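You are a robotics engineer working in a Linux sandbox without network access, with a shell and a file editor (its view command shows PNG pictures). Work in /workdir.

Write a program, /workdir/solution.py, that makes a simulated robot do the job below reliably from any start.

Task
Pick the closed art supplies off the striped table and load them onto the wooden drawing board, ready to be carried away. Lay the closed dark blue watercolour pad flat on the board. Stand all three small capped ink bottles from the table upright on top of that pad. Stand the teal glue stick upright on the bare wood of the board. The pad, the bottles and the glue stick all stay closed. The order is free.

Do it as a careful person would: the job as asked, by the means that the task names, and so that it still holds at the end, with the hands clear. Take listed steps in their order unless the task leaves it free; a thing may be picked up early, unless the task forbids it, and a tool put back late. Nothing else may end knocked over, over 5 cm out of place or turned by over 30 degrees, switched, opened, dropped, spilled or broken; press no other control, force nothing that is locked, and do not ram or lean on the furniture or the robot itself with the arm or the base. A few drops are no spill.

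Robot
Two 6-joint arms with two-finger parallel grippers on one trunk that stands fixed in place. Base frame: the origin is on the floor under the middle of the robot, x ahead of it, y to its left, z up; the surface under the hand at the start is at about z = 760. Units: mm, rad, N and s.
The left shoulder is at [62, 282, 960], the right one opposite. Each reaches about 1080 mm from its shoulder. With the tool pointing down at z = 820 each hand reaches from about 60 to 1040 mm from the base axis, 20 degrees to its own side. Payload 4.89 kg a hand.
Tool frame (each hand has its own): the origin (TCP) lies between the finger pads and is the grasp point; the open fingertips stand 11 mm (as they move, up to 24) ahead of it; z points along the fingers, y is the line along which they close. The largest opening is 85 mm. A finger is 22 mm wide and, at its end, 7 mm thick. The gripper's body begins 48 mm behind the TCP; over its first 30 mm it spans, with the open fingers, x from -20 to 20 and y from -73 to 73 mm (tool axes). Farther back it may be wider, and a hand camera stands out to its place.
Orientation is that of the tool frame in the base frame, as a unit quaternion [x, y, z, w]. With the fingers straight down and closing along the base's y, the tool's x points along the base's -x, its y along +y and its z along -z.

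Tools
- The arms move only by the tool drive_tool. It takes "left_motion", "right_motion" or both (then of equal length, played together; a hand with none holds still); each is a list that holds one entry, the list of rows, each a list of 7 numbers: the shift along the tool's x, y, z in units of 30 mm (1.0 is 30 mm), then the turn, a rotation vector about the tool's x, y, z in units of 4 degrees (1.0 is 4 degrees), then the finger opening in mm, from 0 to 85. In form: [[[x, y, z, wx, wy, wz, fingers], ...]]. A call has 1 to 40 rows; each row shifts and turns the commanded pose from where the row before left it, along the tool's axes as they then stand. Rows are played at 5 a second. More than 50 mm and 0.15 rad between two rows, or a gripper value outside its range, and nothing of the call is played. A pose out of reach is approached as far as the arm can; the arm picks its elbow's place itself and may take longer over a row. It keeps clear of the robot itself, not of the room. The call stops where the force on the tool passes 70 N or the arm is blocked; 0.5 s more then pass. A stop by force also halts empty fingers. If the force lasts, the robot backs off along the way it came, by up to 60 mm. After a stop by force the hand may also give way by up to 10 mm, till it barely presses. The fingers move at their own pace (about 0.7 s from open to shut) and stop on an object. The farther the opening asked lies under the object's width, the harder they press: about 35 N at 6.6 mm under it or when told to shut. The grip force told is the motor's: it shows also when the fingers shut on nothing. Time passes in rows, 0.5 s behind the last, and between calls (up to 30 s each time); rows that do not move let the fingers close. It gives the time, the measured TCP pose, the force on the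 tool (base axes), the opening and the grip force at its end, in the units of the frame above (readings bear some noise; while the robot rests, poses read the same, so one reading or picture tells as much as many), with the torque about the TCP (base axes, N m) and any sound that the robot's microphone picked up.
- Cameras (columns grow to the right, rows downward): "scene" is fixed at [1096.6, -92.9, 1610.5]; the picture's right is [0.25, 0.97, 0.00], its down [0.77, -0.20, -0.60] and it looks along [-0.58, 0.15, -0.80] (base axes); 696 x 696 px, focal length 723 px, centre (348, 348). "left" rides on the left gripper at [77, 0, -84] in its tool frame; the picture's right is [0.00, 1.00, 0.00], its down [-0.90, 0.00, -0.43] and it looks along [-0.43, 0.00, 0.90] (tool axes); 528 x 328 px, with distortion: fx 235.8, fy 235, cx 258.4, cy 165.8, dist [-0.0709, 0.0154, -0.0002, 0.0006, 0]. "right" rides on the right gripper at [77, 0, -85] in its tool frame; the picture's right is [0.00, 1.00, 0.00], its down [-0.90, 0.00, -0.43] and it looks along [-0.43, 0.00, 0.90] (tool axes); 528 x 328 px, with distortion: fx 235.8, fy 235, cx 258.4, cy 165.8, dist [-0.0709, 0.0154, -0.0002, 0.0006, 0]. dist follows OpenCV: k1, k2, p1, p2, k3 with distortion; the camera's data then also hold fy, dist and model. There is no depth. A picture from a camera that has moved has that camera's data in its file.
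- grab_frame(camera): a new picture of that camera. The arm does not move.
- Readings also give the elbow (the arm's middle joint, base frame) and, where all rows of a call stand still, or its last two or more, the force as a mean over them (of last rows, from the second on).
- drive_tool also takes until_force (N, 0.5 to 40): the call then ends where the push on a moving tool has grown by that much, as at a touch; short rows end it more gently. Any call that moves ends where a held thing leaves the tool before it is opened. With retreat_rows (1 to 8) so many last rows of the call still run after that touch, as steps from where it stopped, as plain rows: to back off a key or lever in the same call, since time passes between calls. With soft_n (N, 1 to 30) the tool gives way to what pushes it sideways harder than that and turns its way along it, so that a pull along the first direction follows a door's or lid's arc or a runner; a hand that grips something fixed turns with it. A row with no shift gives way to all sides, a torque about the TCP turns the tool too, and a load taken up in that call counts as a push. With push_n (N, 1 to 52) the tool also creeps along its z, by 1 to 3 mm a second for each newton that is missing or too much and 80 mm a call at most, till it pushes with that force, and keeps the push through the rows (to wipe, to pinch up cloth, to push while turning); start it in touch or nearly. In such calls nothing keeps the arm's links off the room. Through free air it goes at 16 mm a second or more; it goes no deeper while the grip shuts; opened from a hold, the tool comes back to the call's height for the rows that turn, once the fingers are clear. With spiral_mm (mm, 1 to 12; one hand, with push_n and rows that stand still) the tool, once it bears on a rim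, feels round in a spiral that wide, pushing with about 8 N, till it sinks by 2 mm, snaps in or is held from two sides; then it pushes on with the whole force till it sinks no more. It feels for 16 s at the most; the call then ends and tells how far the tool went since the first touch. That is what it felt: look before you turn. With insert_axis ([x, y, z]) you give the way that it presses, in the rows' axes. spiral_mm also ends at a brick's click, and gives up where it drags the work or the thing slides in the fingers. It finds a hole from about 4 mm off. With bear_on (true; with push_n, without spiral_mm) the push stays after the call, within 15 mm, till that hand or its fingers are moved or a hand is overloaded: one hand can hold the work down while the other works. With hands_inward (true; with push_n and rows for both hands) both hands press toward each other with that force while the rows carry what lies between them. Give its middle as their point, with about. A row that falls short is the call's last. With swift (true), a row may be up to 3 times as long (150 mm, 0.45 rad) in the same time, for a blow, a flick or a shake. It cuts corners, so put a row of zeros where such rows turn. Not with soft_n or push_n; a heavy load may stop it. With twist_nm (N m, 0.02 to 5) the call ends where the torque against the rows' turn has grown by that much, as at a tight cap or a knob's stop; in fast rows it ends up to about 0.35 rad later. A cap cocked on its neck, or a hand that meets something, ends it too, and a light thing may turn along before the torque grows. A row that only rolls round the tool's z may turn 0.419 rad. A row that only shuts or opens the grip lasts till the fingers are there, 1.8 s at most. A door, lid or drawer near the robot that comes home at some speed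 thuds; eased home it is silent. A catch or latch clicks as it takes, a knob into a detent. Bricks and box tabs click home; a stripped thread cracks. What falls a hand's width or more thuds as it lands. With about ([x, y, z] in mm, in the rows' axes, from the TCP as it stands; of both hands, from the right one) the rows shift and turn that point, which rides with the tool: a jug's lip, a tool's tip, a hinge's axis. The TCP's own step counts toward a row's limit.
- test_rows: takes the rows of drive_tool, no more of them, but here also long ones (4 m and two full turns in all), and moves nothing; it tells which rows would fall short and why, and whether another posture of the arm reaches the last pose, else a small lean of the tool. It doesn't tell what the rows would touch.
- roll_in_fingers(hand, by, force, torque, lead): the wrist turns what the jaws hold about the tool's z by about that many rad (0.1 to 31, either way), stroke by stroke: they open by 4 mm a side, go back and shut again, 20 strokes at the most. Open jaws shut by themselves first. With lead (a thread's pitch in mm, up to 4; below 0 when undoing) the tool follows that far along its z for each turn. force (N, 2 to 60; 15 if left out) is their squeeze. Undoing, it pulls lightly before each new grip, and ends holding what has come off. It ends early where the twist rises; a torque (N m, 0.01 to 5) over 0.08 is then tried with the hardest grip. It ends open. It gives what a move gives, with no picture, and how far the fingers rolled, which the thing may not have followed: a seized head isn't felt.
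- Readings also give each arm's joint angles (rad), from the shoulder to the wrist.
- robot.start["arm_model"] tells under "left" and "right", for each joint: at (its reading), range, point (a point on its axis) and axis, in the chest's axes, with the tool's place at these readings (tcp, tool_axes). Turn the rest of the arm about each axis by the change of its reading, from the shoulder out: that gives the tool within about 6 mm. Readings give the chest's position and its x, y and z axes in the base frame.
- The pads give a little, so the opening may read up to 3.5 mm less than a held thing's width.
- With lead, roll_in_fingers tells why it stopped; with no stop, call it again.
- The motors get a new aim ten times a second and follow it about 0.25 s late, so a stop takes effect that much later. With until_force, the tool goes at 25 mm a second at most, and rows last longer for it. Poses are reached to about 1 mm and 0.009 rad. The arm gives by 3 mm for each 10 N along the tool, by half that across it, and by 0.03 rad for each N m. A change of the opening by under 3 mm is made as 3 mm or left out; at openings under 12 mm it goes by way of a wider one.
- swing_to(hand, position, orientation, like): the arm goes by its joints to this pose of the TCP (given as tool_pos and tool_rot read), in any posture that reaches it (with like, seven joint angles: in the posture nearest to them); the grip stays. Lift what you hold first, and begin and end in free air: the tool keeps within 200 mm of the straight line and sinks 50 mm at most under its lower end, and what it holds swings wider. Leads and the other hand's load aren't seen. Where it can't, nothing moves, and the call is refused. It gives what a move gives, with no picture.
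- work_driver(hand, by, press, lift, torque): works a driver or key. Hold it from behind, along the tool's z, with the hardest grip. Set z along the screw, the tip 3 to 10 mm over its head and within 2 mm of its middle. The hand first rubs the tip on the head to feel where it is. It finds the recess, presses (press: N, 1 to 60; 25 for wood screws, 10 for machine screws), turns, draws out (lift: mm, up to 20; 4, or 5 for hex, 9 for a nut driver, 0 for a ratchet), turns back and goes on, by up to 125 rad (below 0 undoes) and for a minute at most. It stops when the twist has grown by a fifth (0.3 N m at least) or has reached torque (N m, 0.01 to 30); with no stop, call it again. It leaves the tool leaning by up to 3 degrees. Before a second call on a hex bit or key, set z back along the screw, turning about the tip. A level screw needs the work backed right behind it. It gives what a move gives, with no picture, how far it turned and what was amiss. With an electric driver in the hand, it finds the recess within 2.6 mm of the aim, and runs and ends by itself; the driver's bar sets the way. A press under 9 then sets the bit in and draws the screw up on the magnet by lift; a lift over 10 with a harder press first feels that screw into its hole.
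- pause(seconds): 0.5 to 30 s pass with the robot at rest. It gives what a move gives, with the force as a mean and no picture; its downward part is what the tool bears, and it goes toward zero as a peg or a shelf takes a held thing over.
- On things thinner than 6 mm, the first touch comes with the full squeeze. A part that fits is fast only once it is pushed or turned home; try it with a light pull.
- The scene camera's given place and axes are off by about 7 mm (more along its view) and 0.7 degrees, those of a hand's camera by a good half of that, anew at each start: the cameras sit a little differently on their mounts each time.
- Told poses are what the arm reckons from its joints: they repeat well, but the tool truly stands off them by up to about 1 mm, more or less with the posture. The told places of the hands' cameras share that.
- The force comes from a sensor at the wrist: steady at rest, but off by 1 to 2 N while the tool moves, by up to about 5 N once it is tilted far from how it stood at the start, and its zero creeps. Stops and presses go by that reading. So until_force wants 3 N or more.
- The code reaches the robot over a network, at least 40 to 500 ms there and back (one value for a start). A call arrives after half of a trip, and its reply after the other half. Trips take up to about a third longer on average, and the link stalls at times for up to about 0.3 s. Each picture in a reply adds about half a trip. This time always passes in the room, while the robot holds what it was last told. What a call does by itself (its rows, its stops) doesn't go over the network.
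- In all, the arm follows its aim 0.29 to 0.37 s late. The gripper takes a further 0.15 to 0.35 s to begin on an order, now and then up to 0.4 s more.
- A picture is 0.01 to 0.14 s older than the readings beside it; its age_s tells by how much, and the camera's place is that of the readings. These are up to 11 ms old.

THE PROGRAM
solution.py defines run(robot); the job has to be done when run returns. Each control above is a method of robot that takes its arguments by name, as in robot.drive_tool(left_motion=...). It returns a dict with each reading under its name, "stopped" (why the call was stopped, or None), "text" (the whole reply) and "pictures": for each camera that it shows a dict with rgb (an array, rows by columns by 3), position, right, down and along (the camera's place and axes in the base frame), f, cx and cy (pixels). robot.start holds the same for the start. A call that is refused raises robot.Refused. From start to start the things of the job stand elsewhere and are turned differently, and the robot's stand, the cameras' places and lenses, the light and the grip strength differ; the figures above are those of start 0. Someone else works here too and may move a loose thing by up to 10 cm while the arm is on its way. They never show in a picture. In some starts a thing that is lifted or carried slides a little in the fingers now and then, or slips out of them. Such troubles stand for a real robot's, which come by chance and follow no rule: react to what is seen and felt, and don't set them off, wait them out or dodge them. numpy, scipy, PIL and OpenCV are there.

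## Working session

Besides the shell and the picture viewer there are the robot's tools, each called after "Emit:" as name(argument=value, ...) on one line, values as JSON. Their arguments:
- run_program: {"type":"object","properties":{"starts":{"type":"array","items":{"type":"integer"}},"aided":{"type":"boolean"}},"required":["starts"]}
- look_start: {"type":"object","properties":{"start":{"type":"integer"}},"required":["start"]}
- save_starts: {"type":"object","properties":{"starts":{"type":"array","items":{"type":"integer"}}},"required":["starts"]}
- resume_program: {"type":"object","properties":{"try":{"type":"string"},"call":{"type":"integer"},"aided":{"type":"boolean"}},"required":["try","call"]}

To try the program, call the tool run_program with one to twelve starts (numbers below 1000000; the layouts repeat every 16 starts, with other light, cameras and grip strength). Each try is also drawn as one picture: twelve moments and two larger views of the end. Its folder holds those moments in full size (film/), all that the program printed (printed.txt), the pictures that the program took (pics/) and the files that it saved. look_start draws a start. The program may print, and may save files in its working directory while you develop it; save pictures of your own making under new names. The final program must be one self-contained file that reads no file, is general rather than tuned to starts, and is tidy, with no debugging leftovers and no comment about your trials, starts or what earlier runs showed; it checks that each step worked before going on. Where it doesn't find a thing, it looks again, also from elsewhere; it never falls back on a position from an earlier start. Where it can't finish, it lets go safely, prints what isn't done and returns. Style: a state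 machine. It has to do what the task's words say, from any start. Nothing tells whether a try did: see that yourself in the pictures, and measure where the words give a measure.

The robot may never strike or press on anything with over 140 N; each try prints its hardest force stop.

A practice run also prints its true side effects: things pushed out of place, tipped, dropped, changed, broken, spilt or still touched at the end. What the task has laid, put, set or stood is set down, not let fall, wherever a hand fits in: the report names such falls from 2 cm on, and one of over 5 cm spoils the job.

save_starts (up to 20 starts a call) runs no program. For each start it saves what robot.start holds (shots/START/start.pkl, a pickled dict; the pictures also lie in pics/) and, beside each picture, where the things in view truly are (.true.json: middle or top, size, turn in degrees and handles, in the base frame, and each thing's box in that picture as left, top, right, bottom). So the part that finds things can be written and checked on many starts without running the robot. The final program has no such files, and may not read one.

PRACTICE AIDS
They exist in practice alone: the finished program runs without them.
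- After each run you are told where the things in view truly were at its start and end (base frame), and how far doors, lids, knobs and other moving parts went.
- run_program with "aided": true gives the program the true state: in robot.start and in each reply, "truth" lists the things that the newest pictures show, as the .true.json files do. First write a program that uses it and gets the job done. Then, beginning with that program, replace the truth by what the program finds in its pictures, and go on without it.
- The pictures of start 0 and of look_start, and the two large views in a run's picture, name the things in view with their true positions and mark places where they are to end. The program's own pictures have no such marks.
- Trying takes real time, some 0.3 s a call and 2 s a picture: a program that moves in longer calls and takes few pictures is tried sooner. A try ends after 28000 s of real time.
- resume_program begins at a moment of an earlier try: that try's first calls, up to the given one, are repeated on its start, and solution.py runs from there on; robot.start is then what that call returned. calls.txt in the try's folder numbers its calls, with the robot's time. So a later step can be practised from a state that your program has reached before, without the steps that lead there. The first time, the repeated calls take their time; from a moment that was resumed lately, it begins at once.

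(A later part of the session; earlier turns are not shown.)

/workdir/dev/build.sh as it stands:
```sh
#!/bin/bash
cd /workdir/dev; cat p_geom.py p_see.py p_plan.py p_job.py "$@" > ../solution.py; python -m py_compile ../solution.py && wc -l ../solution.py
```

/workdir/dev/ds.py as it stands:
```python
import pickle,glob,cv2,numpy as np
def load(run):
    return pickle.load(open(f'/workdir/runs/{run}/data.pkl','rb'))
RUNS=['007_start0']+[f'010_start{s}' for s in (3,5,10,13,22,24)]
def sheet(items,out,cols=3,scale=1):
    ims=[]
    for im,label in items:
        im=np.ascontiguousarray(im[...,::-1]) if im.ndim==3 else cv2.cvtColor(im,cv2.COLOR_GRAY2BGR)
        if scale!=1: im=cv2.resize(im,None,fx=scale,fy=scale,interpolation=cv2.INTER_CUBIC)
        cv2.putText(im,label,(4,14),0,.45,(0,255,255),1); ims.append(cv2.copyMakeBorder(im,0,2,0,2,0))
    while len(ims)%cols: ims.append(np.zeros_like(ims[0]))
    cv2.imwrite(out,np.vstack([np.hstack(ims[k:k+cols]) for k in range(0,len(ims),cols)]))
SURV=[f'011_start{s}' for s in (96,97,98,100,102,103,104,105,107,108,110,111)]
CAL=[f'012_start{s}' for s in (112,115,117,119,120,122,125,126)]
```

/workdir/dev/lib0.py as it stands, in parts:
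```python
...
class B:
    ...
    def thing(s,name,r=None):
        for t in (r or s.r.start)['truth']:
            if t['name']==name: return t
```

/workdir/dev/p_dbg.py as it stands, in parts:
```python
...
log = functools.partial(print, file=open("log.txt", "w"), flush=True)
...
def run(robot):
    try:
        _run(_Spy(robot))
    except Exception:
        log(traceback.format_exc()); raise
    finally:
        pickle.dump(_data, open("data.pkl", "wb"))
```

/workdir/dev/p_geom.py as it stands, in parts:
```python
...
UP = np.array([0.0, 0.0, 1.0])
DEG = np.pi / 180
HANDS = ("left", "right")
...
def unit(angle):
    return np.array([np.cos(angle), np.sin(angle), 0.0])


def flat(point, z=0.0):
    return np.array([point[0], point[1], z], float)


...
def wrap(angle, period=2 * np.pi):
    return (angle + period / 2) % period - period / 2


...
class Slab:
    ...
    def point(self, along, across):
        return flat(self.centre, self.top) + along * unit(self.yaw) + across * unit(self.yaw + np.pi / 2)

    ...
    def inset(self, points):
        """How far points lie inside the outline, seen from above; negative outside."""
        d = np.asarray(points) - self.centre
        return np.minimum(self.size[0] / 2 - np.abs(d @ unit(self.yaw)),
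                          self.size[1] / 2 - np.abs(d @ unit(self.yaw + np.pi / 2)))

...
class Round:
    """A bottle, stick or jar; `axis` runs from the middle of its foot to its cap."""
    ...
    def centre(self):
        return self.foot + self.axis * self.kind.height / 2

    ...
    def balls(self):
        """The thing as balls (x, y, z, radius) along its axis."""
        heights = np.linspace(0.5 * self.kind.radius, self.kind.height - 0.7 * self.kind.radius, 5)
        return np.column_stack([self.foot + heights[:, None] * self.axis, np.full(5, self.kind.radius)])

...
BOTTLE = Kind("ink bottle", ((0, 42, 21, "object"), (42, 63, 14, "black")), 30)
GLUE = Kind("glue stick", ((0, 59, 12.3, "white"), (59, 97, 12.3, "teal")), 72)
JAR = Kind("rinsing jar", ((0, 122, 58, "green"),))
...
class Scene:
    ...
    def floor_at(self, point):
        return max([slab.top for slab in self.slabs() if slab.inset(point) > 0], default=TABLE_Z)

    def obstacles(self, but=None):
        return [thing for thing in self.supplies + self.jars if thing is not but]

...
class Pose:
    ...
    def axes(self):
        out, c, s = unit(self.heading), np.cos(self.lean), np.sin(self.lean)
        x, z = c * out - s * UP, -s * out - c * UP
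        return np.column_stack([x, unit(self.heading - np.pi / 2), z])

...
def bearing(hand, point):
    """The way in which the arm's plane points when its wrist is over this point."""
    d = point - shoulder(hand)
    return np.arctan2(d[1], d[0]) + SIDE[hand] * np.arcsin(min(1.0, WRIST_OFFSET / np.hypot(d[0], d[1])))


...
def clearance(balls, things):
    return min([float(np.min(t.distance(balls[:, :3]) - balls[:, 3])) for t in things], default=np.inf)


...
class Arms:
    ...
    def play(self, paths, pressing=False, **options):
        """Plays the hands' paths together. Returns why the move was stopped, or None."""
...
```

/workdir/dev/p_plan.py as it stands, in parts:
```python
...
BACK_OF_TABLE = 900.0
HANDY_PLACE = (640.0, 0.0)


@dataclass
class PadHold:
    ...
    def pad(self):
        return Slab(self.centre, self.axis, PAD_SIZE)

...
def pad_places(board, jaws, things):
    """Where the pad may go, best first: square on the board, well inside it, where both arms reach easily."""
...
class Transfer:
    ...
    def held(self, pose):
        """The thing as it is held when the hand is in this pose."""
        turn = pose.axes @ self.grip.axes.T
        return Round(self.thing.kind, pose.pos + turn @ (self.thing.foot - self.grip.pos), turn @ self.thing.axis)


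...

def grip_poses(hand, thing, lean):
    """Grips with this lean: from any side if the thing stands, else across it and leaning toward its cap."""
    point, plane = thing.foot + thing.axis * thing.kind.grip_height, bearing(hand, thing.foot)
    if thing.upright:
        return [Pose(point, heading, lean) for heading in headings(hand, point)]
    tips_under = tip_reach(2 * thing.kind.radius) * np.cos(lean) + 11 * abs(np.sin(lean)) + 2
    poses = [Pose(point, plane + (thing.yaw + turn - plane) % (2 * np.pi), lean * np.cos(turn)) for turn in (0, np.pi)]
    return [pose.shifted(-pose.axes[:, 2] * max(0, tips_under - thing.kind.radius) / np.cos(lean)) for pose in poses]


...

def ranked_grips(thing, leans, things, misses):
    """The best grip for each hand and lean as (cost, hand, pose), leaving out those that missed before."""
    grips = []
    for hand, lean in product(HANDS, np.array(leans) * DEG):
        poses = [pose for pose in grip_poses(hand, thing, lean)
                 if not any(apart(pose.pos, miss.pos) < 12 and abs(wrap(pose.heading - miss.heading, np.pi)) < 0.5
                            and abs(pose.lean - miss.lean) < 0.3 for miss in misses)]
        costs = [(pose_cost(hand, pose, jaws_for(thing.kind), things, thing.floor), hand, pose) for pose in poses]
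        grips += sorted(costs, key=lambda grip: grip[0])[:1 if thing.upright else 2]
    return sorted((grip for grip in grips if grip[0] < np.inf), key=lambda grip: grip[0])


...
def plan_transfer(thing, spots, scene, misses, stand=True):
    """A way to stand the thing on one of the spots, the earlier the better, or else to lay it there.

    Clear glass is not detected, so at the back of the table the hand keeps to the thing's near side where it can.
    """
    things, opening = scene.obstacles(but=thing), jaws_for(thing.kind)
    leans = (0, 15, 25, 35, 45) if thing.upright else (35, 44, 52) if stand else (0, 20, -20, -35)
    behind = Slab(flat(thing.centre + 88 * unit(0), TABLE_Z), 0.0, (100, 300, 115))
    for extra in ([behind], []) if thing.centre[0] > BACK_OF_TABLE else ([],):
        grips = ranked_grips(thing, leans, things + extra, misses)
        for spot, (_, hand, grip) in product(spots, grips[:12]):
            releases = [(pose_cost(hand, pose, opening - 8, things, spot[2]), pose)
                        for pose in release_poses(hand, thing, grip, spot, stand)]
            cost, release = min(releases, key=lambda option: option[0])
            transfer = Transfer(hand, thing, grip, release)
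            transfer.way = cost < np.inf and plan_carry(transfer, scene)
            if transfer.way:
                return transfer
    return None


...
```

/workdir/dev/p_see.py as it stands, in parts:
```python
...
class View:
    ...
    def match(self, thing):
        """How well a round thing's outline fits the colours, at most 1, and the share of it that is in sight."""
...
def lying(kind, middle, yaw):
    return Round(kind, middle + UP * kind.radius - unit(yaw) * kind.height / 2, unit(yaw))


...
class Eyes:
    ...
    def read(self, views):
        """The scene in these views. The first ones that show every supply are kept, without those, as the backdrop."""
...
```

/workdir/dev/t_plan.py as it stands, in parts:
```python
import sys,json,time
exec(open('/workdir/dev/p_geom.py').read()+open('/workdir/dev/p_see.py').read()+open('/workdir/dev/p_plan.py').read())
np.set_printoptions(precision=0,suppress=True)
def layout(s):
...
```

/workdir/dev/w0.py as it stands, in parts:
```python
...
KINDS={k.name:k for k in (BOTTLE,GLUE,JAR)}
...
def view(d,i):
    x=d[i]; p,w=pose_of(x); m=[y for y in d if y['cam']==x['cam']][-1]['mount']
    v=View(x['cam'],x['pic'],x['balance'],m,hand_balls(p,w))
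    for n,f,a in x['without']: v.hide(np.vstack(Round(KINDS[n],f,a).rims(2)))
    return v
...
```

Emit:
resume_program(try="030_start622", call=212, aided=true)

```text
start 622: the program ran to its end; ended at 563 s after 55 calls; force stops 0; side effects: none; picture: runs/031_start622/film.png
truly, at the start (base frame, mm): small watercolour block middle [540.0, -46.0, 765.0], turned -41.0 degrees; drawing board middle [632.0, 322.0, 763.0], turned -171.0 degrees; red ink bottle middle [570.0, -260.0, 791.0], turned -90.0 degrees; green ink bottle middle [680.0, -300.0, 791.0], turned -90.0 degrees; blue ink bottle middle [700.0, 0.0, 791.0], turned -90.0 degrees; glue stick middle [976.0, 273.0, 808.0], turned -23.0 degrees; lid middle [570.0, -260.0, 818.0], turned -90.0 degrees; lid middle [680.0, -300.0, 818.0], turned -90.0 degrees; small watercolour block cover middle [539.0, -47.0, 772.0], turned to -0.0 degrees (shut 0.0, open 180.0); lid middle [700.0, 0.0, 818.0], turned -90.0 degrees; blank sheet middle [825.0, 590.0, 760.0], its own corners [[745.0, 667.0, 761.0], [756.0, 502.0, 761.0], [906.0, 513.0, 761.0], [894.0, 677.0, 761.0]], 0% lying open; mixing dish middle [795.0, -410.0, 767.0], turned -87.0 degrees; mixing flap middle [840.0, -215.0, 772.0], turned to 180.0 degrees (shut 0.0, open 180.0); paper towel middle [820.0, -145.0, 760.0], its own corners [[767.0, -64.0, 761.0], [740.0, -201.0, 760.0], [873.0, -227.0, 760.0], [899.0, -89.0, 761.0]], 0% lying open
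truly, at the end (base frame, mm): small watercolour block middle [591.0, 319.0, 771.0], turned -80.0 degrees; drawing board middle [632.0, 322.0, 763.0], turned -171.0 degrees; red ink bottle middle [614.0, 324.0, 809.0], turned -37.0 degrees; green ink bottle middle [574.0, 264.0, 809.0], turned -40.0 degrees; blue ink bottle middle [556.0, 367.0, 809.0], turned -59.0 degrees; glue stick middle [734.0, 277.0, 814.0], turned -1.0 degrees; lid middle [556.0, 367.0, 836.0], turned -59.0 degrees; lid middle [574.0, 263.0, 836.0], turned -40.0 degrees; lid middle [614.0, 324.0, 836.0], turned -37.0 degrees; small watercolour block cover middle [589.0, 318.0, 778.0], turned to -0.0 degrees (shut 0.0, open 180.0)
truly, parts that move: small watercolour block cover turns from 0 (shut) to 180 (open) degrees: -0 at the start, -0 to -0 on the way, -0 at the end; mixing flap turns from 0 (shut) to 180 (open) degrees: 180 at the start, 180 to 180 on the way, 180 at the end; brush drawer slides from 0 (shut) to 300 (open) mm: 0 at the start, 0 to 0 on the way, 0 at the end
Done.
```

```bash
cd /workdir/runs; grep -v "round\|slab" 031_start622/log.txt | cut -c1-190
```

```text
CALIBRATE t=471 ([590, 318, 766], 100) ([632, 322, 760], 9) i[573, 264, 810] i[614, 324, 810] i[556, 367, 810] g[630, 1, 772]L154 [0.72 0.69 0.64 0.34] [0.80L 0.36L]
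  mounts [ 2.  -3.1 -3.5 -0.1  0.4  0.1] [ 3.9  0.2 -9.2  0.5  0.   0. ] [[-0.06, -0.01, 82.74], [0.04, -0.01, 108.24]]
PLAN left g[630, 1, 772]L154 h/l 154 35 -> [570. -40. 760.] 194 -55 z 835
  GRIP > CARRY w 24.8 gf 29.4 
  CARRY > SET_DOWN w 24.8 gf 29.0 
  SET_DOWN > LEAVE w 24.8 gf 29.3 dz 0.8
SURVEY t=520 ([588, 318, 766], 100) ([632, 322, 760], 9) i[574, 264, 810] i[614, 325, 810] i[556, 367, 810] g[566, -41, 808] [0.75 0.71 0.59 0.09] [0.74]
PLAN left g[566, -41, 808] h/l 149 0 -> [745.1 275.8 766. ] 179 0 z 872
  GRIP > CARRY w 24.4 gf 23.1 
  CARRY > SET_DOWN w 24.4 gf 22.7 
  SET_DOWN > LEAVE w 24.4 gf 23.5 dz 41.8
SURVEY t=562 ([588, 317, 766], 100) ([632, 322, 760], 9) i[574, 263, 810] i[615, 324, 810] i[555, 367, 810] g[733, 278, 814] [0.74 0.72 0.62 0.04] [0.68]
```

```bash
cd /workdir/dev; sed -i 's/"teal")), 72)/"teal")), 68)/' p_geom.py
cat > t_plan3.py <<'EOF'
exec(open('t_plan.py').read().split("if __name__")[0])
from multiprocessing import Pool
def one(k):
    rng=np.random.default_rng(k); sc,g=layout(k%16)
    sc.pad=next(pad_places(sc.board,72,sc.obstacles())).pad
    for t,(a,b) in zip(sc.supplies,((-52,26),(0,-26),(52,26))): t.foot=sc.pad.point(a,b)
    t=sc.supplies[3]
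    for _ in range(500):
        c=t.foot+(sc.board.centre-t.foot)*rng.uniform(0,.7)+rng.uniform(45,140)*unit(rng.uniform(0,7)); n=lying(GLUE,flat(c,sc.floor_at(c)),rng.uniform(0,7))
        if n.centre[0]<g.foot[0]-20 and clearance(n.balls(),sc.obstacles(but=t)+[g])>-3 and sc.pad.inset(n.balls()[:,:3]).max()<-12: break
    sc.supplies[3]=n; info=(n.centre[:2].round().tolist(),round(wrap(n.yaw)/DEG),'room %d'%clearance(n.balls(),sc.obstacles(but=n)))
    ok,o=play(sc,g); return k%16,ok,o,info
if __name__=='__main__':
    with Pool(2) as p: R=p.map(one,range(int(sys.argv[1])))
    for k,ok,o,info in R:
        if not ok: print(k,' | '.join(o[:3]),info)
    gl=[int(x.split('glass')[1].split()[0]) for r in R for x in r[2] if 'glass' in x]
    print('bad',sum(not r[1] for r in R),'of',len(R),'moves',np.bincount([len(r[2]) for r in R if r[1]]),'glass',sorted(gl)[:12])
EOF
timeout 570 python t_plan3.py 160 | cut -c1-140
```

```text
3 STUCK ([1069.0, 118.0], -127, 'room 19')
1 STUCK ([627.0, 242.0], -110, 'room 21')
14 STUCK ([1095.0, 333.0], 33, 'room 229')
bad 3 of 160 moves [ 0  0 87 70] glass []
```

```bash
cd /workdir/dev; sed -i 's/rng.uniform(0,.7)+rng.uniform(45,140)/rng.uniform(0,.25)+rng.uniform(45,140)/' t_plan3.py; timeout 280 python t_plan3.py 160 | cut -c1-140
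python - <<'EOF'
def sub(f,a,b):
    s=open(f).read(); assert s.count(a)==1,(f,a); open(f,'w').write(s.replace(a,b))
sub('p_plan.py','''def grip_poses(hand, thing, lean):
    """Grips with this lean: from any side if the thing stands, else across it and leaning toward its cap."""
    point, plane = thing.foot + thing.axis * thing.kind.grip_height, bearing(hand, thing.foot)
''','''def grip_poses(hand, thing, height, lean):
    """Grips this far from the foot: from any side if the thing stands, else across it and leaning toward its cap."""
    point, plane = thing.foot + thing.axis * height, bearing(hand, thing.foot)
''')
sub('p_plan.py','''def ranked_grips(thing, leans, things, misses):
    """The best grip for each hand and lean as (cost, hand, pose), leaving out those that missed before."""
    grips = []
    for hand, lean in product(HANDS, np.array(leans) * DEG):
        poses = [pose for pose in grip_poses(hand, thing, lean)
''','''def ranked_grips(thing, stand, things, misses):
    """The best grips for each hand and lean as (cost, hand, pose), leaving out those that missed before."""
    leans = (0, 15, 25, 35, 45) if thing.upright else (35, 44, 52) if stand else (0, 20, -20, 35, -35, 50, -50)
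    heights = [thing.kind.grip_height] + [NEAR_FOOT] * (not stand)
    grips = []
    for hand, height, lean in product(HANDS, heights, np.array(leans) * DEG):
        poses = [pose for pose in grip_poses(hand, thing, height, lean)
''')
sub('p_plan.py','''    leans = (0, 15, 25, 35, 45) if thing.upright else (35, 44, 52) if stand else (0, 20, -20, -35)
    behind''','''    behind''')
sub('p_plan.py','ranked_grips(thing, leans, things + extra, misses)','ranked_grips(thing, stand, things + extra, misses)')
sub('p_plan.py','HANDY_PLACE = (640.0, 0.0)\n','HANDY_PLACE = (640.0, 0.0)\nNEAR_FOOT = 20.0\n')
EOF
timeout 290 python t_plan3.py 160 | cut -c1-140
```

```text
3 STUCK ([1084.0, 113.0], -127, 'room 7')
10 STUCK ([1009.0, 223.0], 60, 'room 114')
10 STUCK ([1068.0, 264.0], -74, 'room 146')
3 STUCK ([1093.0, 186.0], 20, 'room 95')
5 STUCK ([1055.0, 137.0], -78, 'room 68')
10 STUCK ([1057.0, 222.0], -80, 'room 102')
10 STUCK ([1014.0, 352.0], 84, 'room 231')
5 STUCK ([1065.0, 63.0], -65, 'room 5')
7 STUCK ([946.0, 131.0], 81, 'room 26')
10 STUCK ([961.0, 156.0], -92, 'room 65')
5 STUCK ([991.0, 35.0], -123, 'room 15')
4 STUCK ([1063.0, 259.0], 21, 'room 163')
7 STUCK ([999.0, 118.0], 58, 'room 3')
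14 STUCK ([1096.0, 333.0], 33, 'room 229')
4 STUCK ([1006.0, 100.0], -6, 'room 14')
7 STUCK ([1020.0, 167.0], 36, 'room 61')
4 STUCK ([963.0, 129.0], -91, 'room 43')
5 STUCK ([1024.0, 146.0], -64, 'room 79')
10 STUCK ([1012.0, 344.0], 80, 'room 223')
bad 19 of 160 moves [ 0  0 83 58] glass [23, 34]
3 STUCK ([1084.0, 113.0], -127, 'room 7')
10 STUCK ([1009.0, 223.0], 60, 'room 114')
10 STUCK ([1068.0, 264.0], -74, 'room 146')
3 STUCK ([1093.0, 186.0], 20, 'room 95')
5 STUCK ([1055.0, 137.0], -78, 'room 68')
10 STUCK ([1057.0, 222.0], -80, 'room 102')
10 STUCK ([1014.0, 352.0], 84, 'room 231')
5 STUCK ([1065.0, 63.0], -65, 'room 5')
7 STUCK ([946.0, 131.0], 81, 'room 26')
10 STUCK ([961.0, 156.0], -92, 'room 65')
5 STUCK ([991.0, 35.0], -123, 'room 15')
7 STUCK ([999.0, 118.0], 58, 'room 3')
14 STUCK ([1096.0, 333.0], 33, 'room 229')
7 STUCK ([1020.0, 167.0], 36, 'room 61')
4 STUCK ([963.0, 129.0], -91, 'room 43')
10 STUCK ([1012.0, 344.0], 80, 'room 223')
bad 16 of 160 moves [ 0  0 83 61] glass []
```

```bash
cd /workdir/dev; ./build.sh p_dbg.py; awk '$2>325 && $2<336' ../runs/030_start615/calls.txt | tr '\n' ';'; echo; awk '$2>350 && $2<362' ../runs/030_start618/calls.txt | tr '\n' ';'
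```

```text
1301 ../solution.py
190 325.1 s drive_tool;191 327.1 s drive_tool;192 328.6 s drive_tool;193 330.6 s drive_tool;194 332.4 s drive_tool;
172 352.2 s drive_tool;173 354.0 s drive_tool;174 356.1 s drive_tool;175 357.2 s drive_tool;176 361.2 s drive_tool;177 361.5 s grab_frame;
```

Emit:
resume_program(try="030_start615", call=193, aided=true)

```text
start 615: the program ran to its end; ended at 421 s after 60 calls; force stops 0; side effects: glue stick tipped; picture: runs/032_start615/film.png
truly, at the start (base frame, mm): small watercolour block middle [507.0, -18.0, 765.0], turned 179.0 degrees; drawing board middle [550.0, 266.0, 763.0], turned -172.0 degrees; red ink bottle middle [520.0, -260.0, 791.0], turned -90.0 degrees; green ink bottle middle [630.0, -300.0, 791.0], turned -90.0 degrees; blue ink bottle middle [650.0, 0.0, 791.0], turned -90.0 degrees; glue stick middle [1012.0, 150.0, 808.0], turned 19.0 degrees; lid middle [630.0, -300.0, 818.0], turned -90.0 degrees; lid middle [520.0, -260.0, 818.0], turned -90.0 degrees; lid middle [650.0, 0.0, 818.0], turned -90.0 degrees; mixing flap middle [790.0, -215.0, 772.0], turned to 180.0 degrees (shut 0.0, open 180.0); mixing dish middle [745.0, -410.0, 767.0], turned -87.0 degrees; paper towel middle [770.0, -145.0, 760.0], its own corners [[717.0, -64.0, 761.0], [690.0, -201.0, 760.0], [823.0, -227.0, 760.0], [849.0, -89.0, 761.0]], 0% lying open; pearl green pan middle [860.0, -253.0, 767.0], turned -90.0 degrees; pearl blue pan middle [860.0, -237.0, 767.0], turned -90.0 degrees; silver pan middle [860.0, -221.0, 767.0], turned -90.0 degrees; bright gold pan middle [861.0, -205.0, 767.0], turned -90.0 degrees
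truly, at the end (base frame, mm): small watercolour block middle [551.0, 265.0, 771.0], turned -82.0 degrees; drawing board middle [550.0, 266.0, 763.0], turned -172.0 degrees; red ink bottle middle [523.0, 258.0, 809.0], turned -49.0 degrees; green ink bottle middle [583.0, 216.0, 809.0], turned -107.0 degrees; blue ink bottle middle [566.0, 318.0, 809.0], turned -11.0 degrees; glue stick middle [994.0, 82.0, 772.0], turned -113.0 degrees; lid middle [583.0, 216.0, 836.0], turned -107.0 degrees; lid middle [523.0, 258.0, 836.0], turned -49.0 degrees; mixing dish middle [745.0, -410.0, 767.0], turned -87.0 degrees; lid middle [566.0, 318.0, 836.0], turned -11.0 degrees; small watercolour block cover middle [549.0, 265.0, 778.0], turned to -0.0 degrees (shut 0.0, open 180.0); flower painting middle [843.0, 30.0, 761.0], its own corners [[764.0, 112.0, 762.0], [775.0, -57.0, 763.0], [920.0, -50.0, 762.0], [914.0, 115.0, 762.0]], 0% lying open; sponge middle [890.0, -400.0, 776.0]; mixing flap middle [790.0, -215.0, 772.0], turned to 180.0 degrees (shut 0.0, open 180.0); mint pan middle [882.0, -301.0, 767.0], turned -90.0 degrees; pearl green pan middle [860.0, -253.0, 767.0], turned -90.0 degrees
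truly, parts that move: mixing flap turns from 0 (shut) to 180 (open) degrees: 180 at the start, 180 to 180 on the way, 180 at the end; small watercolour block cover turns from 0 (shut) to 180 (open) degrees: -0 at the start, -0 to -0 on the way, -0 at the end; water mister trigger turns from 0 (shut) to 20 (open) degrees: -0 at the start, -0 to -0 on the way, -0 at the end
Not done: 1 x glue stick not standing in place
```

Emit:
resume_program(try="030_start618", call=175, aided=true)

```text
start 618: the program ran to its end; ended at 521 s after 74 calls; force stops 0; side effects: none; picture: runs/033_start618/film.png
truly, at the start (base frame, mm): small watercolour block middle [561.0, -68.0, 765.0], turned -9.0 degrees; drawing board middle [581.0, 389.0, 763.0], turned 93.0 degrees; red ink bottle middle [570.0, -260.0, 791.0], turned -90.0 degrees; green ink bottle middle [680.0, -300.0, 791.0], turned -90.0 degrees; blue ink bottle middle [700.0, 0.0, 791.0], turned -90.0 degrees; glue stick middle [1068.0, 211.0, 808.0], turned -47.0 degrees; lid middle [570.0, -260.0, 818.0], turned -90.0 degrees; lid middle [680.0, -300.0, 818.0], turned -90.0 degrees; small watercolour block cover middle [561.0, -70.0, 772.0], turned to -0.0 degrees (shut 0.0, open 180.0); lid middle [700.0, 0.0, 818.0], turned -90.0 degrees; paper towel middle [820.0, -145.0, 760.0], its own corners [[767.0, -64.0, 761.0], [740.0, -201.0, 760.0], [873.0, -227.0, 760.0], [899.0, -89.0, 761.0]], 0% lying open; mixing flap middle [840.0, -215.0, 772.0], turned to 180.0 degrees (shut 0.0, open 180.0); mixing dish middle [795.0, -410.0, 767.0], turned -87.0 degrees; pearl pink pan middle [911.0, -173.0, 767.0], turned -90.0 degrees; deep gold pan middle [911.0, -157.0, 767.0],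 turned -90.0 degrees; pale gold pan middle [911.0, -189.0, 767.0], turned -90.0 degrees
truly, at the end (base frame, mm): small watercolour block middle [583.0, 327.0, 771.0], turned 93.0 degrees; drawing board middle [581.0, 389.0, 763.0], turned 93.0 degrees; red ink bottle middle [611.0, 329.0, 809.0], turned -138.0 degrees; green ink bottle middle [564.0, 275.0, 809.0], turned -44.0 degrees; blue ink bottle middle [557.0, 377.0, 809.0], turned -57.0 degrees; glue stick middle [543.0, 492.0, 814.0], turned 151.0 degrees; lid middle [557.0, 377.0, 836.0], turned -57.0 degrees; lid middle [564.0, 275.0, 836.0], turned -44.0 degrees; lid middle [611.0, 329.0, 836.0], turned -138.0 degrees; small watercolour block cover middle [585.0, 327.0, 778.0], turned to -0.0 degrees (shut 0.0, open 180.0)
truly, parts that move: small watercolour block cover turns from 0 (shut) to 180 (open) degrees: -0 at the start, -0 to -0 on the way, -0 at the end; mixing flap turns from 0 (shut) to 180 (open) degrees: 180 at the start, 180 to 180 on the way, 180 at the end; water mister trigger turns from 0 (shut) to 20 (open) degrees: -0 at the start, -0 to -0 on the way, -0 at the end; brush drawer slides from 0 (shut) to 300 (open) mm: 0 at the start, 0 to 0 on the way, 0 at the end
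Done.
```

```bash
cd /workdir/runs; for r in 032_start615 033_start618; do grep -v "slab" $r/log.txt | cut -c1-190; done
```

```text
CALIBRATE t=352 ([550, 264, 766], 98) ([550, 266, 760], 8) i[582, 216, 810] i[524, 258, 810] i[567, 318, 810] g[996, 82, 772]L-19 [0.62 0.62 0.61 0.26] [0.57L 0.33L]
  mounts [-0.2 -1.8 -3.2 -0.2  0.   0.4] [ 1.7  1.2 -5.4  0.3  0.3  0.3] [[0.12, -0.03, 102.72], [-0.0, -0.01, 113.71]]
SURVEY t=376 ([550, 264, 766], 98) ([550, 266, 760], 8) i[582, 216, 810] i[524, 258, 810] i[567, 318, 810] g[996, 82, 772]L-19 [0.62 0.62 0.61 0.21] [0.57L 0.04]
SURVEY t=397 ([550, 264, 766], 98) ([550, 265, 760], 8) i[524, 258, 810] i[582, 216, 810] i[567, 318, 810] g[996, 82, 772]L-19 [0.63 0.63 0.62 0.12] [0.57L 0.04]
SURVEY t=420 ([550, 264, 766], 98) ([550, 266, 760], 8) i[567, 318, 810] i[582, 216, 810] i[524, 258, 810] g[996, 82, 772]L-19 [0.62 0.62 0.61 0.23] [0.57L 0.03]
CALIBRATE t=381 ([584, 326, 766], 93) ([580, 388, 760], 93) i[611, 329, 810] i[564, 275, 810] i[557, 377, 810] g[1079, 269, 772]L11 [0.68 0.65 0.60 0.18] [0.70L 0.44L]
  mounts [ 1.6 -0.7  5.6 -0.5  0.4  0.8] [ 4.5 -0.   4.9  0.1 -0.   0.1] [[0.13, -0.02, 124.92], [-0.01, 0.0, 125.98]]
PLAN left g[1079, 269, 772]L11 h/l 191 35 -> [661.5  36.9 772.3] 50 35 z 835
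    round REACH 0.78 [1. 0.]
  GRIP > CARRY w 25.0 gf 19.6 
  CARRY > SET_DOWN w 25.0 gf 19.6 
  SET_DOWN > LEAVE w 25.0 gf 19.5 dz 0.7
SURVEY t=429 ([584, 328, 766], 92) ([580, 389, 760], 93) i[610, 329, 810] i[564, 275, 810] i[556, 377, 810] g[634, 1, 772]L-131 [0.71 0.67 0.60 0.25] [0.74L 0.15]
PLAN right g[634, 1, 772]L-131 h/l 229 35 -> [570.  30. 760.] 165 -55 z 835
    round REACH 0.86 [-1. -1.]
  GRIP > CARRY w 25.0 gf 19.1 
  CARRY > SET_DOWN w 25.0 gf 19.3 
  SET_DOWN > LEAVE w 25.0 gf 19.8 dz -2.8
SURVEY t=474 ([583, 326, 766], 93) ([580, 388, 760], 93) i[610, 329, 810] i[564, 275, 810] i[557, 377, 810] g[569, 31, 808] [0.71 0.67 0.61 0.16] [0.76]
PLAN left g[569, 31, 808] h/l 155 0 -> [543.2 491.8 766. ] 204 0 z 876
    round REACH 0.82 [1. 1.]
    round REACH 0.92 [1. 1.]
  GRIP > CARRY w 24.6 gf 19.8 
  CARRY > SET_DOWN w 24.6 gf 19.9 
  SET_DOWN > LEAVE w 24.6 gf 19.4 dz -0.6
SURVEY t=519 ([583, 326, 766], 92) ([580, 388, 760], 93) i[611, 329, 810] i[564, 275, 810] i[557, 377, 810] g[541, 491, 814] [0.71 0.66 0.61 0.24] [0.64]
```

```bash
cd /workdir/runs; sed -n '/INJECT drop ink/,$p' 030_start620/log.txt | cut -c1-170 | head -60
```

```text
  INJECT drop ink bottle row 19 of 24 [624.4 277.5 838. ]
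  CARRY > LEAVE w 53.6 gf 0.1 
SURVEY t=171 ([606, 327, 766], 89) ([606, 329, 760], -1) i[579, 380, 810] i[680, -302, 792] i[535, 39, 781]L165 g[900, 133, 808] [0.67 0.61 0.53L 0.07] [0.74]
PLAN left i[535, 39, 781]L165 h/l 166 35 -> [560. 110. 760.] 161 -55 z 834
    round REACH 0.58 [11. -3.]
  GRIP > CARRY w 41.4 gf 20.8 
  CARRY > SET_DOWN w 41.4 gf 20.3 
  SET_DOWN > LEAVE w 41.4 gf 20.3 dz 5.9
SURVEY t=208 ([606, 327, 766], 89) ([606, 328, 760], -1) i[561, 109, 792] i[579, 380, 810] i[680, -301, 792] g[900, 133, 808] [0.69 0.68 0.61] [0.73]
PLAN left i[561, 109, 792] h/l 161 0 -> [631.5 326.7 778.5] 154 0 z 838
    round REACH 0.75 [ 8. -1.]
  ABORT REACH
SURVEY t=225 ([606, 327, 766], 89) ([606, 328, 760], -1) i[561, 109, 792] i[579, 380, 810] i[680, -301, 792] g[900, 133, 808] [0.69 0.67 0.59] [0.74]
PLAN left i[561, 109, 792] h/l 131 0 -> [631.5 326.6 778.5] 154 0 z 838
    round REACH 0.75 [ 5. -4.]
    round REACH 0.69 [1. 0.]
  GRIP > CARRY w 42.2 gf 20.2 
    slab CARRY blue 0.95 [1. 2.] 0.0
  CARRY > SET_DOWN w 41.4 gf 20.0 
  SET_DOWN > LEAVE w 41.4 gf 19.6 dz 0.5
SURVEY t=257 ([606, 327, 766], 89) ([607, 328, 760], -1) i[579, 380, 810] i[628, 328, 810] i[680, -301, 792] g[900, 133, 808] [0.67 0.64 0.59] [0.73]
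PLAN right i[680, -301, 792] h/l 179 0 -> [579.  275.3 778.5] 224 0 z 838
    round REACH 0.78 [1. 1.]
    round REACH 0.76 [1. 1.]
  GRIP > CARRY w 42.2 gf 20.4 
    slab CARRY blue 1.00 [1. 3.] -0.5
  CARRY > SET_DOWN w 41.4 gf 19.6 
  SET_DOWN > LEAVE w 41.4 gf 19.4 dz 1.7
SURVEY t=293 ([606, 328, 766], 89) ([606, 329, 760], -1) i[573, 275, 810] i[579, 380, 810] i[627, 328, 810] g[900, 133, 808] [0.72 0.66 0.62] [0.73]
PLAN left g[900, 133, 808] h/l 170 15 -> [744.3 230.8 766. ] 175 15 z 880
    round REACH 0.86 [0. 0.]
    round REACH 0.89 [-1.  1.]
  GRIP > CARRY w 24.3 gf 20.6 
  INJECT drop glue stick row 1 of 8 [822.  181.6 880.1]
  CARRY > LEAVE w 35.7 gf 0.0 
SURVEY t=323 ([606, 327, 766], 89) ([606, 328, 760], -1) i[573, 274, 810] i[579, 380, 810] i[627, 328, 810] g[956, 182, 772]L25 [0.73 0.67 0.62] [0.78L 0.09]
PLAN left g[956, 182, 772]L25 h/l 206 20 -> [681.   37.3 772.3] 50 20 z 836
    round REACH 0.80 [-2. -1.]
  GRIP > CARRY w 24.7 gf 20.4 
    STOP CARRY 337.3 stopped in row 4 (left hand): the held thing left the tool; the commanded pose is now the measured one
  CARRY > LEAVE w 14.1 gf 0.1 
SURVEY t=350 ([606, 328, 766], 90) ([606, 328, 760], -1) i[573, 274, 810] i[579, 380, 810] i[627, 328, 810] g[956, 176, 772]L25 [0.73 0.67 0.62] [0.79L 0.13]
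PLAN left g[956, 176, 772]L25 h/l 206 20 -> [671.7  26.7 772.3] 49 20 z 836
    round REACH 0.80 [-1.  1.]
  GRIP > CARRY w 24.3 gf 20.3 
    STOP CARRY 364.9 stopped in row 4 (left hand): the held thing left the tool; the commanded pose is now the measured one
  CARRY > LEAVE w 13.7 gf 0.1 
SURVEY t=377 ([606, 327, 766], 89) ([606, 329, 760], -1) i[573, 274, 810] i[579, 380, 810] i[627, 328, 810] g[947, 188, 772]L25 [0.72 0.66 0.63] [0.77L 0.09]
PLAN left g[947, 188, 772]L25 h/l 206 20 -> [661.5  36.9 772.3] 50 20 z 836
    round REACH 0.77 [-1.  1.]
  GRIP > CARRY w 24.3 gf 20.6 
  CARRY > SET_DOWN w 24.3 gf 20.3 
  SET_DOWN > LEAVE w 24.3 gf 20.0 dz 5.6
SURVEY t=416 ([606, 328, 766], 89) ([606, 329, 760], -1) i[573, 275, 810] i[579, 380, 810] i[627, 328, 810] g[634, 0, 772]L-128 [0.72 0.66 0.63] [0.75L 0.15]
PLAN right g[634, 0, 772]L-128 h/l 231 35 -> [700. -30. 760.] 126 -55 z 835
    round REACH 0.84 [0. 2.]
  GRIP > CARRY w 24.7 gf 20.3 
  CARRY > SET_DOWN w 24.7 gf 20.3 
  SET_DOWN > LEAVE w 24.7 gf 20.5 dz -0.1
SURVEY t=456 ([606, 327, 766], 89) ([606, 329, 760], -1) i[574, 274, 810] i[579, 380, 810] i[628, 328, 810] g[700, -31, 808] [0.72 0.66 0.62] [0.75]
```

```bash
cd /workdir/runs; sed -n '/SURVEY t=456/,$p' 030_start620/log.txt | cut -c1-190; tail -32 030_start620/calls.txt | tr '\n' ';'; echo; for s in 611 612 613 615 618 640; do echo == $s; grep "STOP\|ABORT\|PUT_BACK" 030_start$s/log.txt | cut -c1-100; done
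```

```text
SURVEY t=456 ([606, 327, 766], 89) ([606, 329, 760], -1) i[574, 274, 810] i[579, 380, 810] i[628, 328, 810] g[700, -31, 808] [0.72 0.66 0.62] [0.75]
PLAN left g[700, -31, 808] h/l 155 0 -> [744.  231.1 766. ] 175 0 z 880
    round REACH 0.78 [0. 1.]
    round REACH 0.89 [0. 1.]
  GRIP > CARRY w 24.7 gf 20.3 
    slab CARRY board 0.77 [-7.5  0. ] 1.7
  CARRY > SET_DOWN w 24.3 gf 20.0 
  SET_DOWN > LEAVE w 24.3 gf 19.9 dz 38.8
SURVEY t=488 ([598, 360, 766], 97) ([599, 362, 760], 6) i[573, 303, 810] i[566, 409, 810] i[620, 364, 810] g[746, 228, 808] [0.74 0.63 0.60] [0.70]
PLAN left g[746, 228, 808] h/l 175 0 -> [747.9 281.1 766. ] 180 0 z 880
    round REACH 0.76 [0. 1.]
    round REACH 0.89 [0. 1.]
  GRIP > CARRY w 24.3 gf 20.7 
    slab CARRY board 0.88 [-1.5  0.5] 0.0
  CARRY > SET_DOWN w 24.3 gf 21.2 
  SET_DOWN > LEAVE w 24.3 gf 21.0 dz 42.7
SURVEY t=518 ([598, 360, 766], 97) ([599, 362, 760], 6) i[573, 303, 810] i[566, 409, 810] i[620, 364, 810] g[749, 282, 814] [0.74 0.63 0.61] [0.72]
281 477.9 s drive_tool;282 478.9 s drive_tool;283 482.0 s drive_tool;284 482.1 s grab_frame;285 482.2 s grab_frame;286 484.9 s drive_tool;287 485.0 s grab_frame;288 485.1 s grab_frame;289 488.5 s drive_tool;290 488.6 s grab_frame;291 488.7 s grab_frame;292 493.1 s drive_tool;293 493.2 s grab_frame;294 497.9 s drive_tool;295 498.0 s grab_frame;296 500.5 s drive_tool;297 502.1 s drive_tool;298 504.5 s drive_tool;299 504.5 s grab_frame;300 505.7 s drive_tool;301 507.2 s drive_tool;302 509.0 s drive_tool;303 510.0 s drive_tool;304 513.9 s drive_tool;305 514.0 s grab_frame;306 514.1 s grab_frame;307 515.9 s drive_tool;308 515.9 s grab_frame;309 516.1 s grab_frame;310 518.6 s drive_tool;311 518.7 s grab_frame;312 518.8 s grab_frame;
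== 611
== 612
== 613
== 615
== 618
== 640
```

```bash
cd /workdir/runs; python - <<'EOF'
import glob,re
rows=[];clean=0
for f in sorted(glob.glob('0[12345]*/log.txt')):
    if int(f[:3])<15: continue
    seq=[];k=None
    for l in open(f):
        if l.startswith('PLAN pad'): k='p'
        elif l.startswith('PLAN'): k=l.split()[2][0]+('L' if ']L' in l else '')
        elif 'INJECT' in l: seq.append(k+':inj'); k=None
        elif k and 'CARRY_PAD >' in l: seq.append('p' if 'LAY' in l else 'p:LOST')
        elif k and 'CARRY > LEAVE' in l: seq.append(k+':LOST')
        elif k and 'SET_DOWN >' in l:
            dz=float(l.split('dz')[1]); seq.append(k+(':%d'%dz if dz>2.5 else ''))
    if any(':' in s and 'inj' not in s for s in seq): print(f[:3],f[9:-8],*seq)
    else: clean+=1
print('clean',clean)
EOF
```

```text
018 342 p i i:5 i g
018 349 p i i:7 i g:LOST
018 350 p i i i:LOST i g
019 402 p:inj p i i:inj iL:3 i i g:inj gL gL g
019 404 p:inj p i i:inj iL:3 i i g:inj gL gL g
019 406 p:inj p i i:inj iL:5 i i g:inj gL g
019 413 p:inj p i i:inj iL:2 i i g:inj gL g
020 512 p i i i g:LOST
020 513 i:3 p i i i g
020 521 p i i:LOST i i:LOST i g
021 214 p i:LOST i i i:LOST i g
021 242 p i i:6 i:LOST i g
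022 618 p i i i g:inj gL:3 g
022 620 p i i i g:inj g:3
022 622 p i:LOST i i i g:inj gL g:2
022 634 p i i i g:inj gL:6 gL g
023 648 p i i i i:inj i g:35 g
023 650 p i i:7 i i:inj i:6 g g
026 420002 p i i i g:3
029 420002 i:27 g:3
030 611 p:inj p i i:inj iL:4 i i g:inj g
030 618 p:inj p i i:inj iL:3 i i g:inj
030 620 p:inj p i i:inj iL:5 i i g:inj gL:LOST gL:LOST gL:5 gL g:38 g:42
030 622 p:inj p i i:inj iL:3 i:LOST i i g:inj gL gL:LOST gL:LOST gL g:LOST gL:LOST gL:LOST gL g
031 622 gL g:41
clean 45
```

```bash
cd /workdir/dev; cat > w11.py <<'EOF'
exec(open('w0.py').read())
items=[]
for run,n in (('030_start620',2),('031_start622',1),('029_start420002',2),('033_start618',1)):
    d=load(run)
    for i in [i for i,x in enumerate(d) if x['tag']=='CARRY'][-n:]: items.append((d[i]['pic']['rgb'],f'{run} {i}'))
sheet(items,'/workdir/pics/t.png')
EOF
python w11.py
```

```text
(no output)
```

View /workdir/pics/t.png

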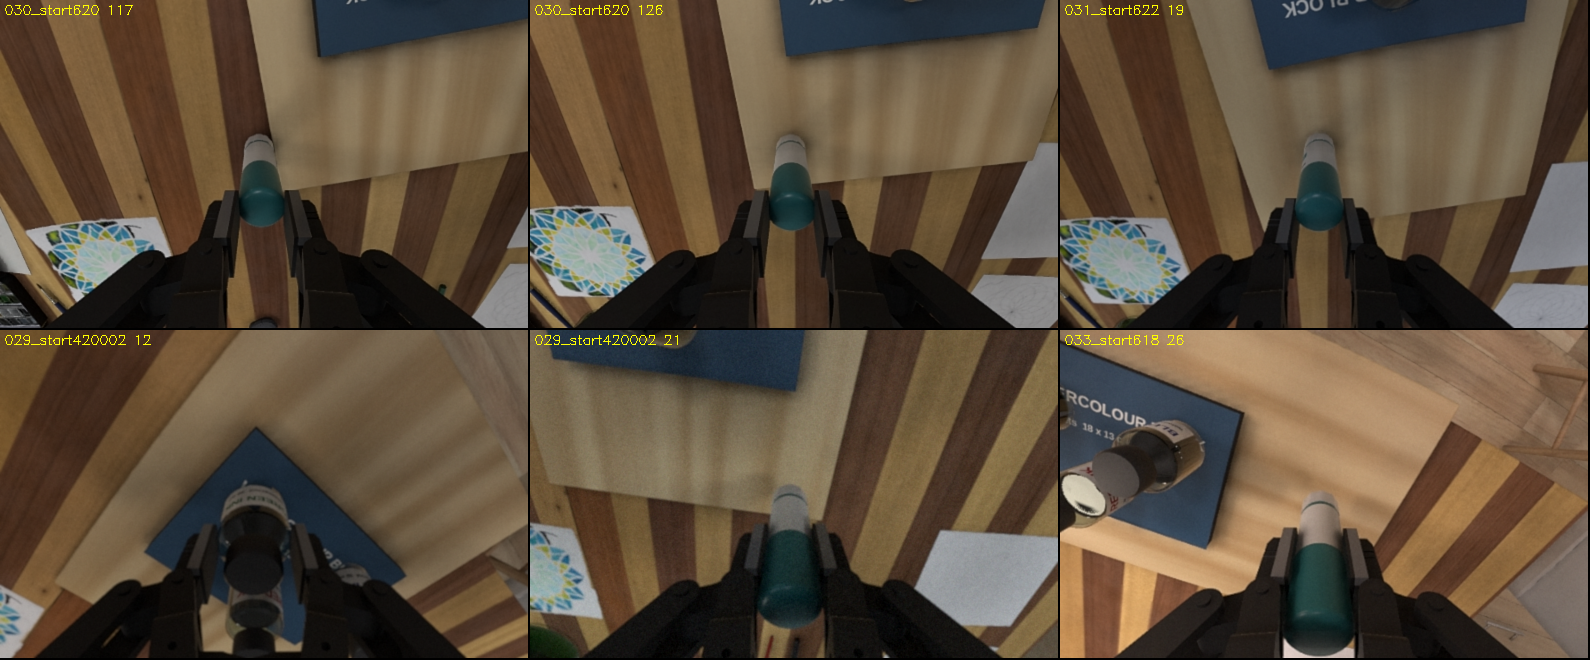

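```bash
cd /workdir/dev; cat > w12.py <<'EOF'
exec(open('w0.py').read())
import re
def sag_of(view, held):
    def fit(sag):
        return max(view.match(replace(held, foot=held.foot - sag * UP + shift * view.axes[1] * [1,1,0]))[0] for shift in SH)
    S=np.arange(0,52,4); F=[fit(s) for s in S]; return S[int(np.argmax(F))],max(F),F[0]
for SH in ((0,),(-8,0,8)):
  out={'ink bottle':[],'glue stick':[]}
  for r in sorted(glob.glob('/workdir/runs/0[23]*/data.pkl')):
    run=r.split('/')[-2]; d=load(run); txt=open(r.replace('data.pkl','log.txt')).read()
    ev=re.findall(r'slab CARRY.*\n.*CARRY > (\w+).*\n(?:.*INJECT.*\n)?(.*)',txt)
    idx=[i for i,x in enumerate(d) if x['tag']=='CARRY']
    if len(idx)!=len(ev): print('skip',run); continue
    for i,(st,l) in zip(idx,ev):
        if st!='SET_DOWN' or 'dz' not in l: continue
        x=d[i]; n,f,a=x['without'][-1]; d[i]['without']=x['without'][:-1]
        s,b,f0=sag_of(view(d,i),Round(KINDS[n],f,a)); out[n].append((round(float(l.split('dz')[1])),int(s),round(float(b),2),round(float(f0),2)))
  for n,o in out.items():
    A=np.array(o); ok=A[:,0]<3
    print(SH,n,len(A),'unslid est',dict(zip(*[z.tolist() for z in np.unique(A[ok,1],return_counts=True)])),'score min',A[ok,2].min(),'slid',[t for t in o if t[0]>=3])
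EOF
timeout 570 python w12.py
```

```text
(0,) ink bottle 138 unslid est {0.0: 97, 4.0: 36, 8.0: 1, 12.0: 1} score min 0.51 slid [(7, 4, 0.76, 0.62), (7, 8, 0.81, 0.54), (28, 24, 0.77, 0.4)]
(0,) glue stick 46 unslid est {0.0: 25, 4.0: 14} score min 0.64 slid [(3, 4, 0.81, 0.72), (3, 0, 0.9, 0.9), (3, 4, 0.81, 0.74), (4, 4, 0.82, 0.78), (39, 44, 0.79, -0.12), (43, 40, 0.83, -0.08), (42, 48, 0.55, -0.41)]
(-8, 0, 8) ink bottle 138 unslid est {0.0: 125, 4.0: 9, 12.0: 1} score min 0.59 slid [(7, 0, 0.87, 0.87), (7, 8, 0.81, 0.81), (28, 12, 0.83, 0.73)]
(-8, 0, 8) glue stick 46 unslid est {0.0: 31, 4.0: 8} score min 0.72 slid [(3, 0, 0.82, 0.82), (3, 0, 0.9, 0.9), (3, 4, 0.81, 0.79), (4, 4, 0.82, 0.78), (39, 44, 0.79, 0.26), (43, 40, 0.83, 0.31), (42, 44, 0.78, -0.13)]
```

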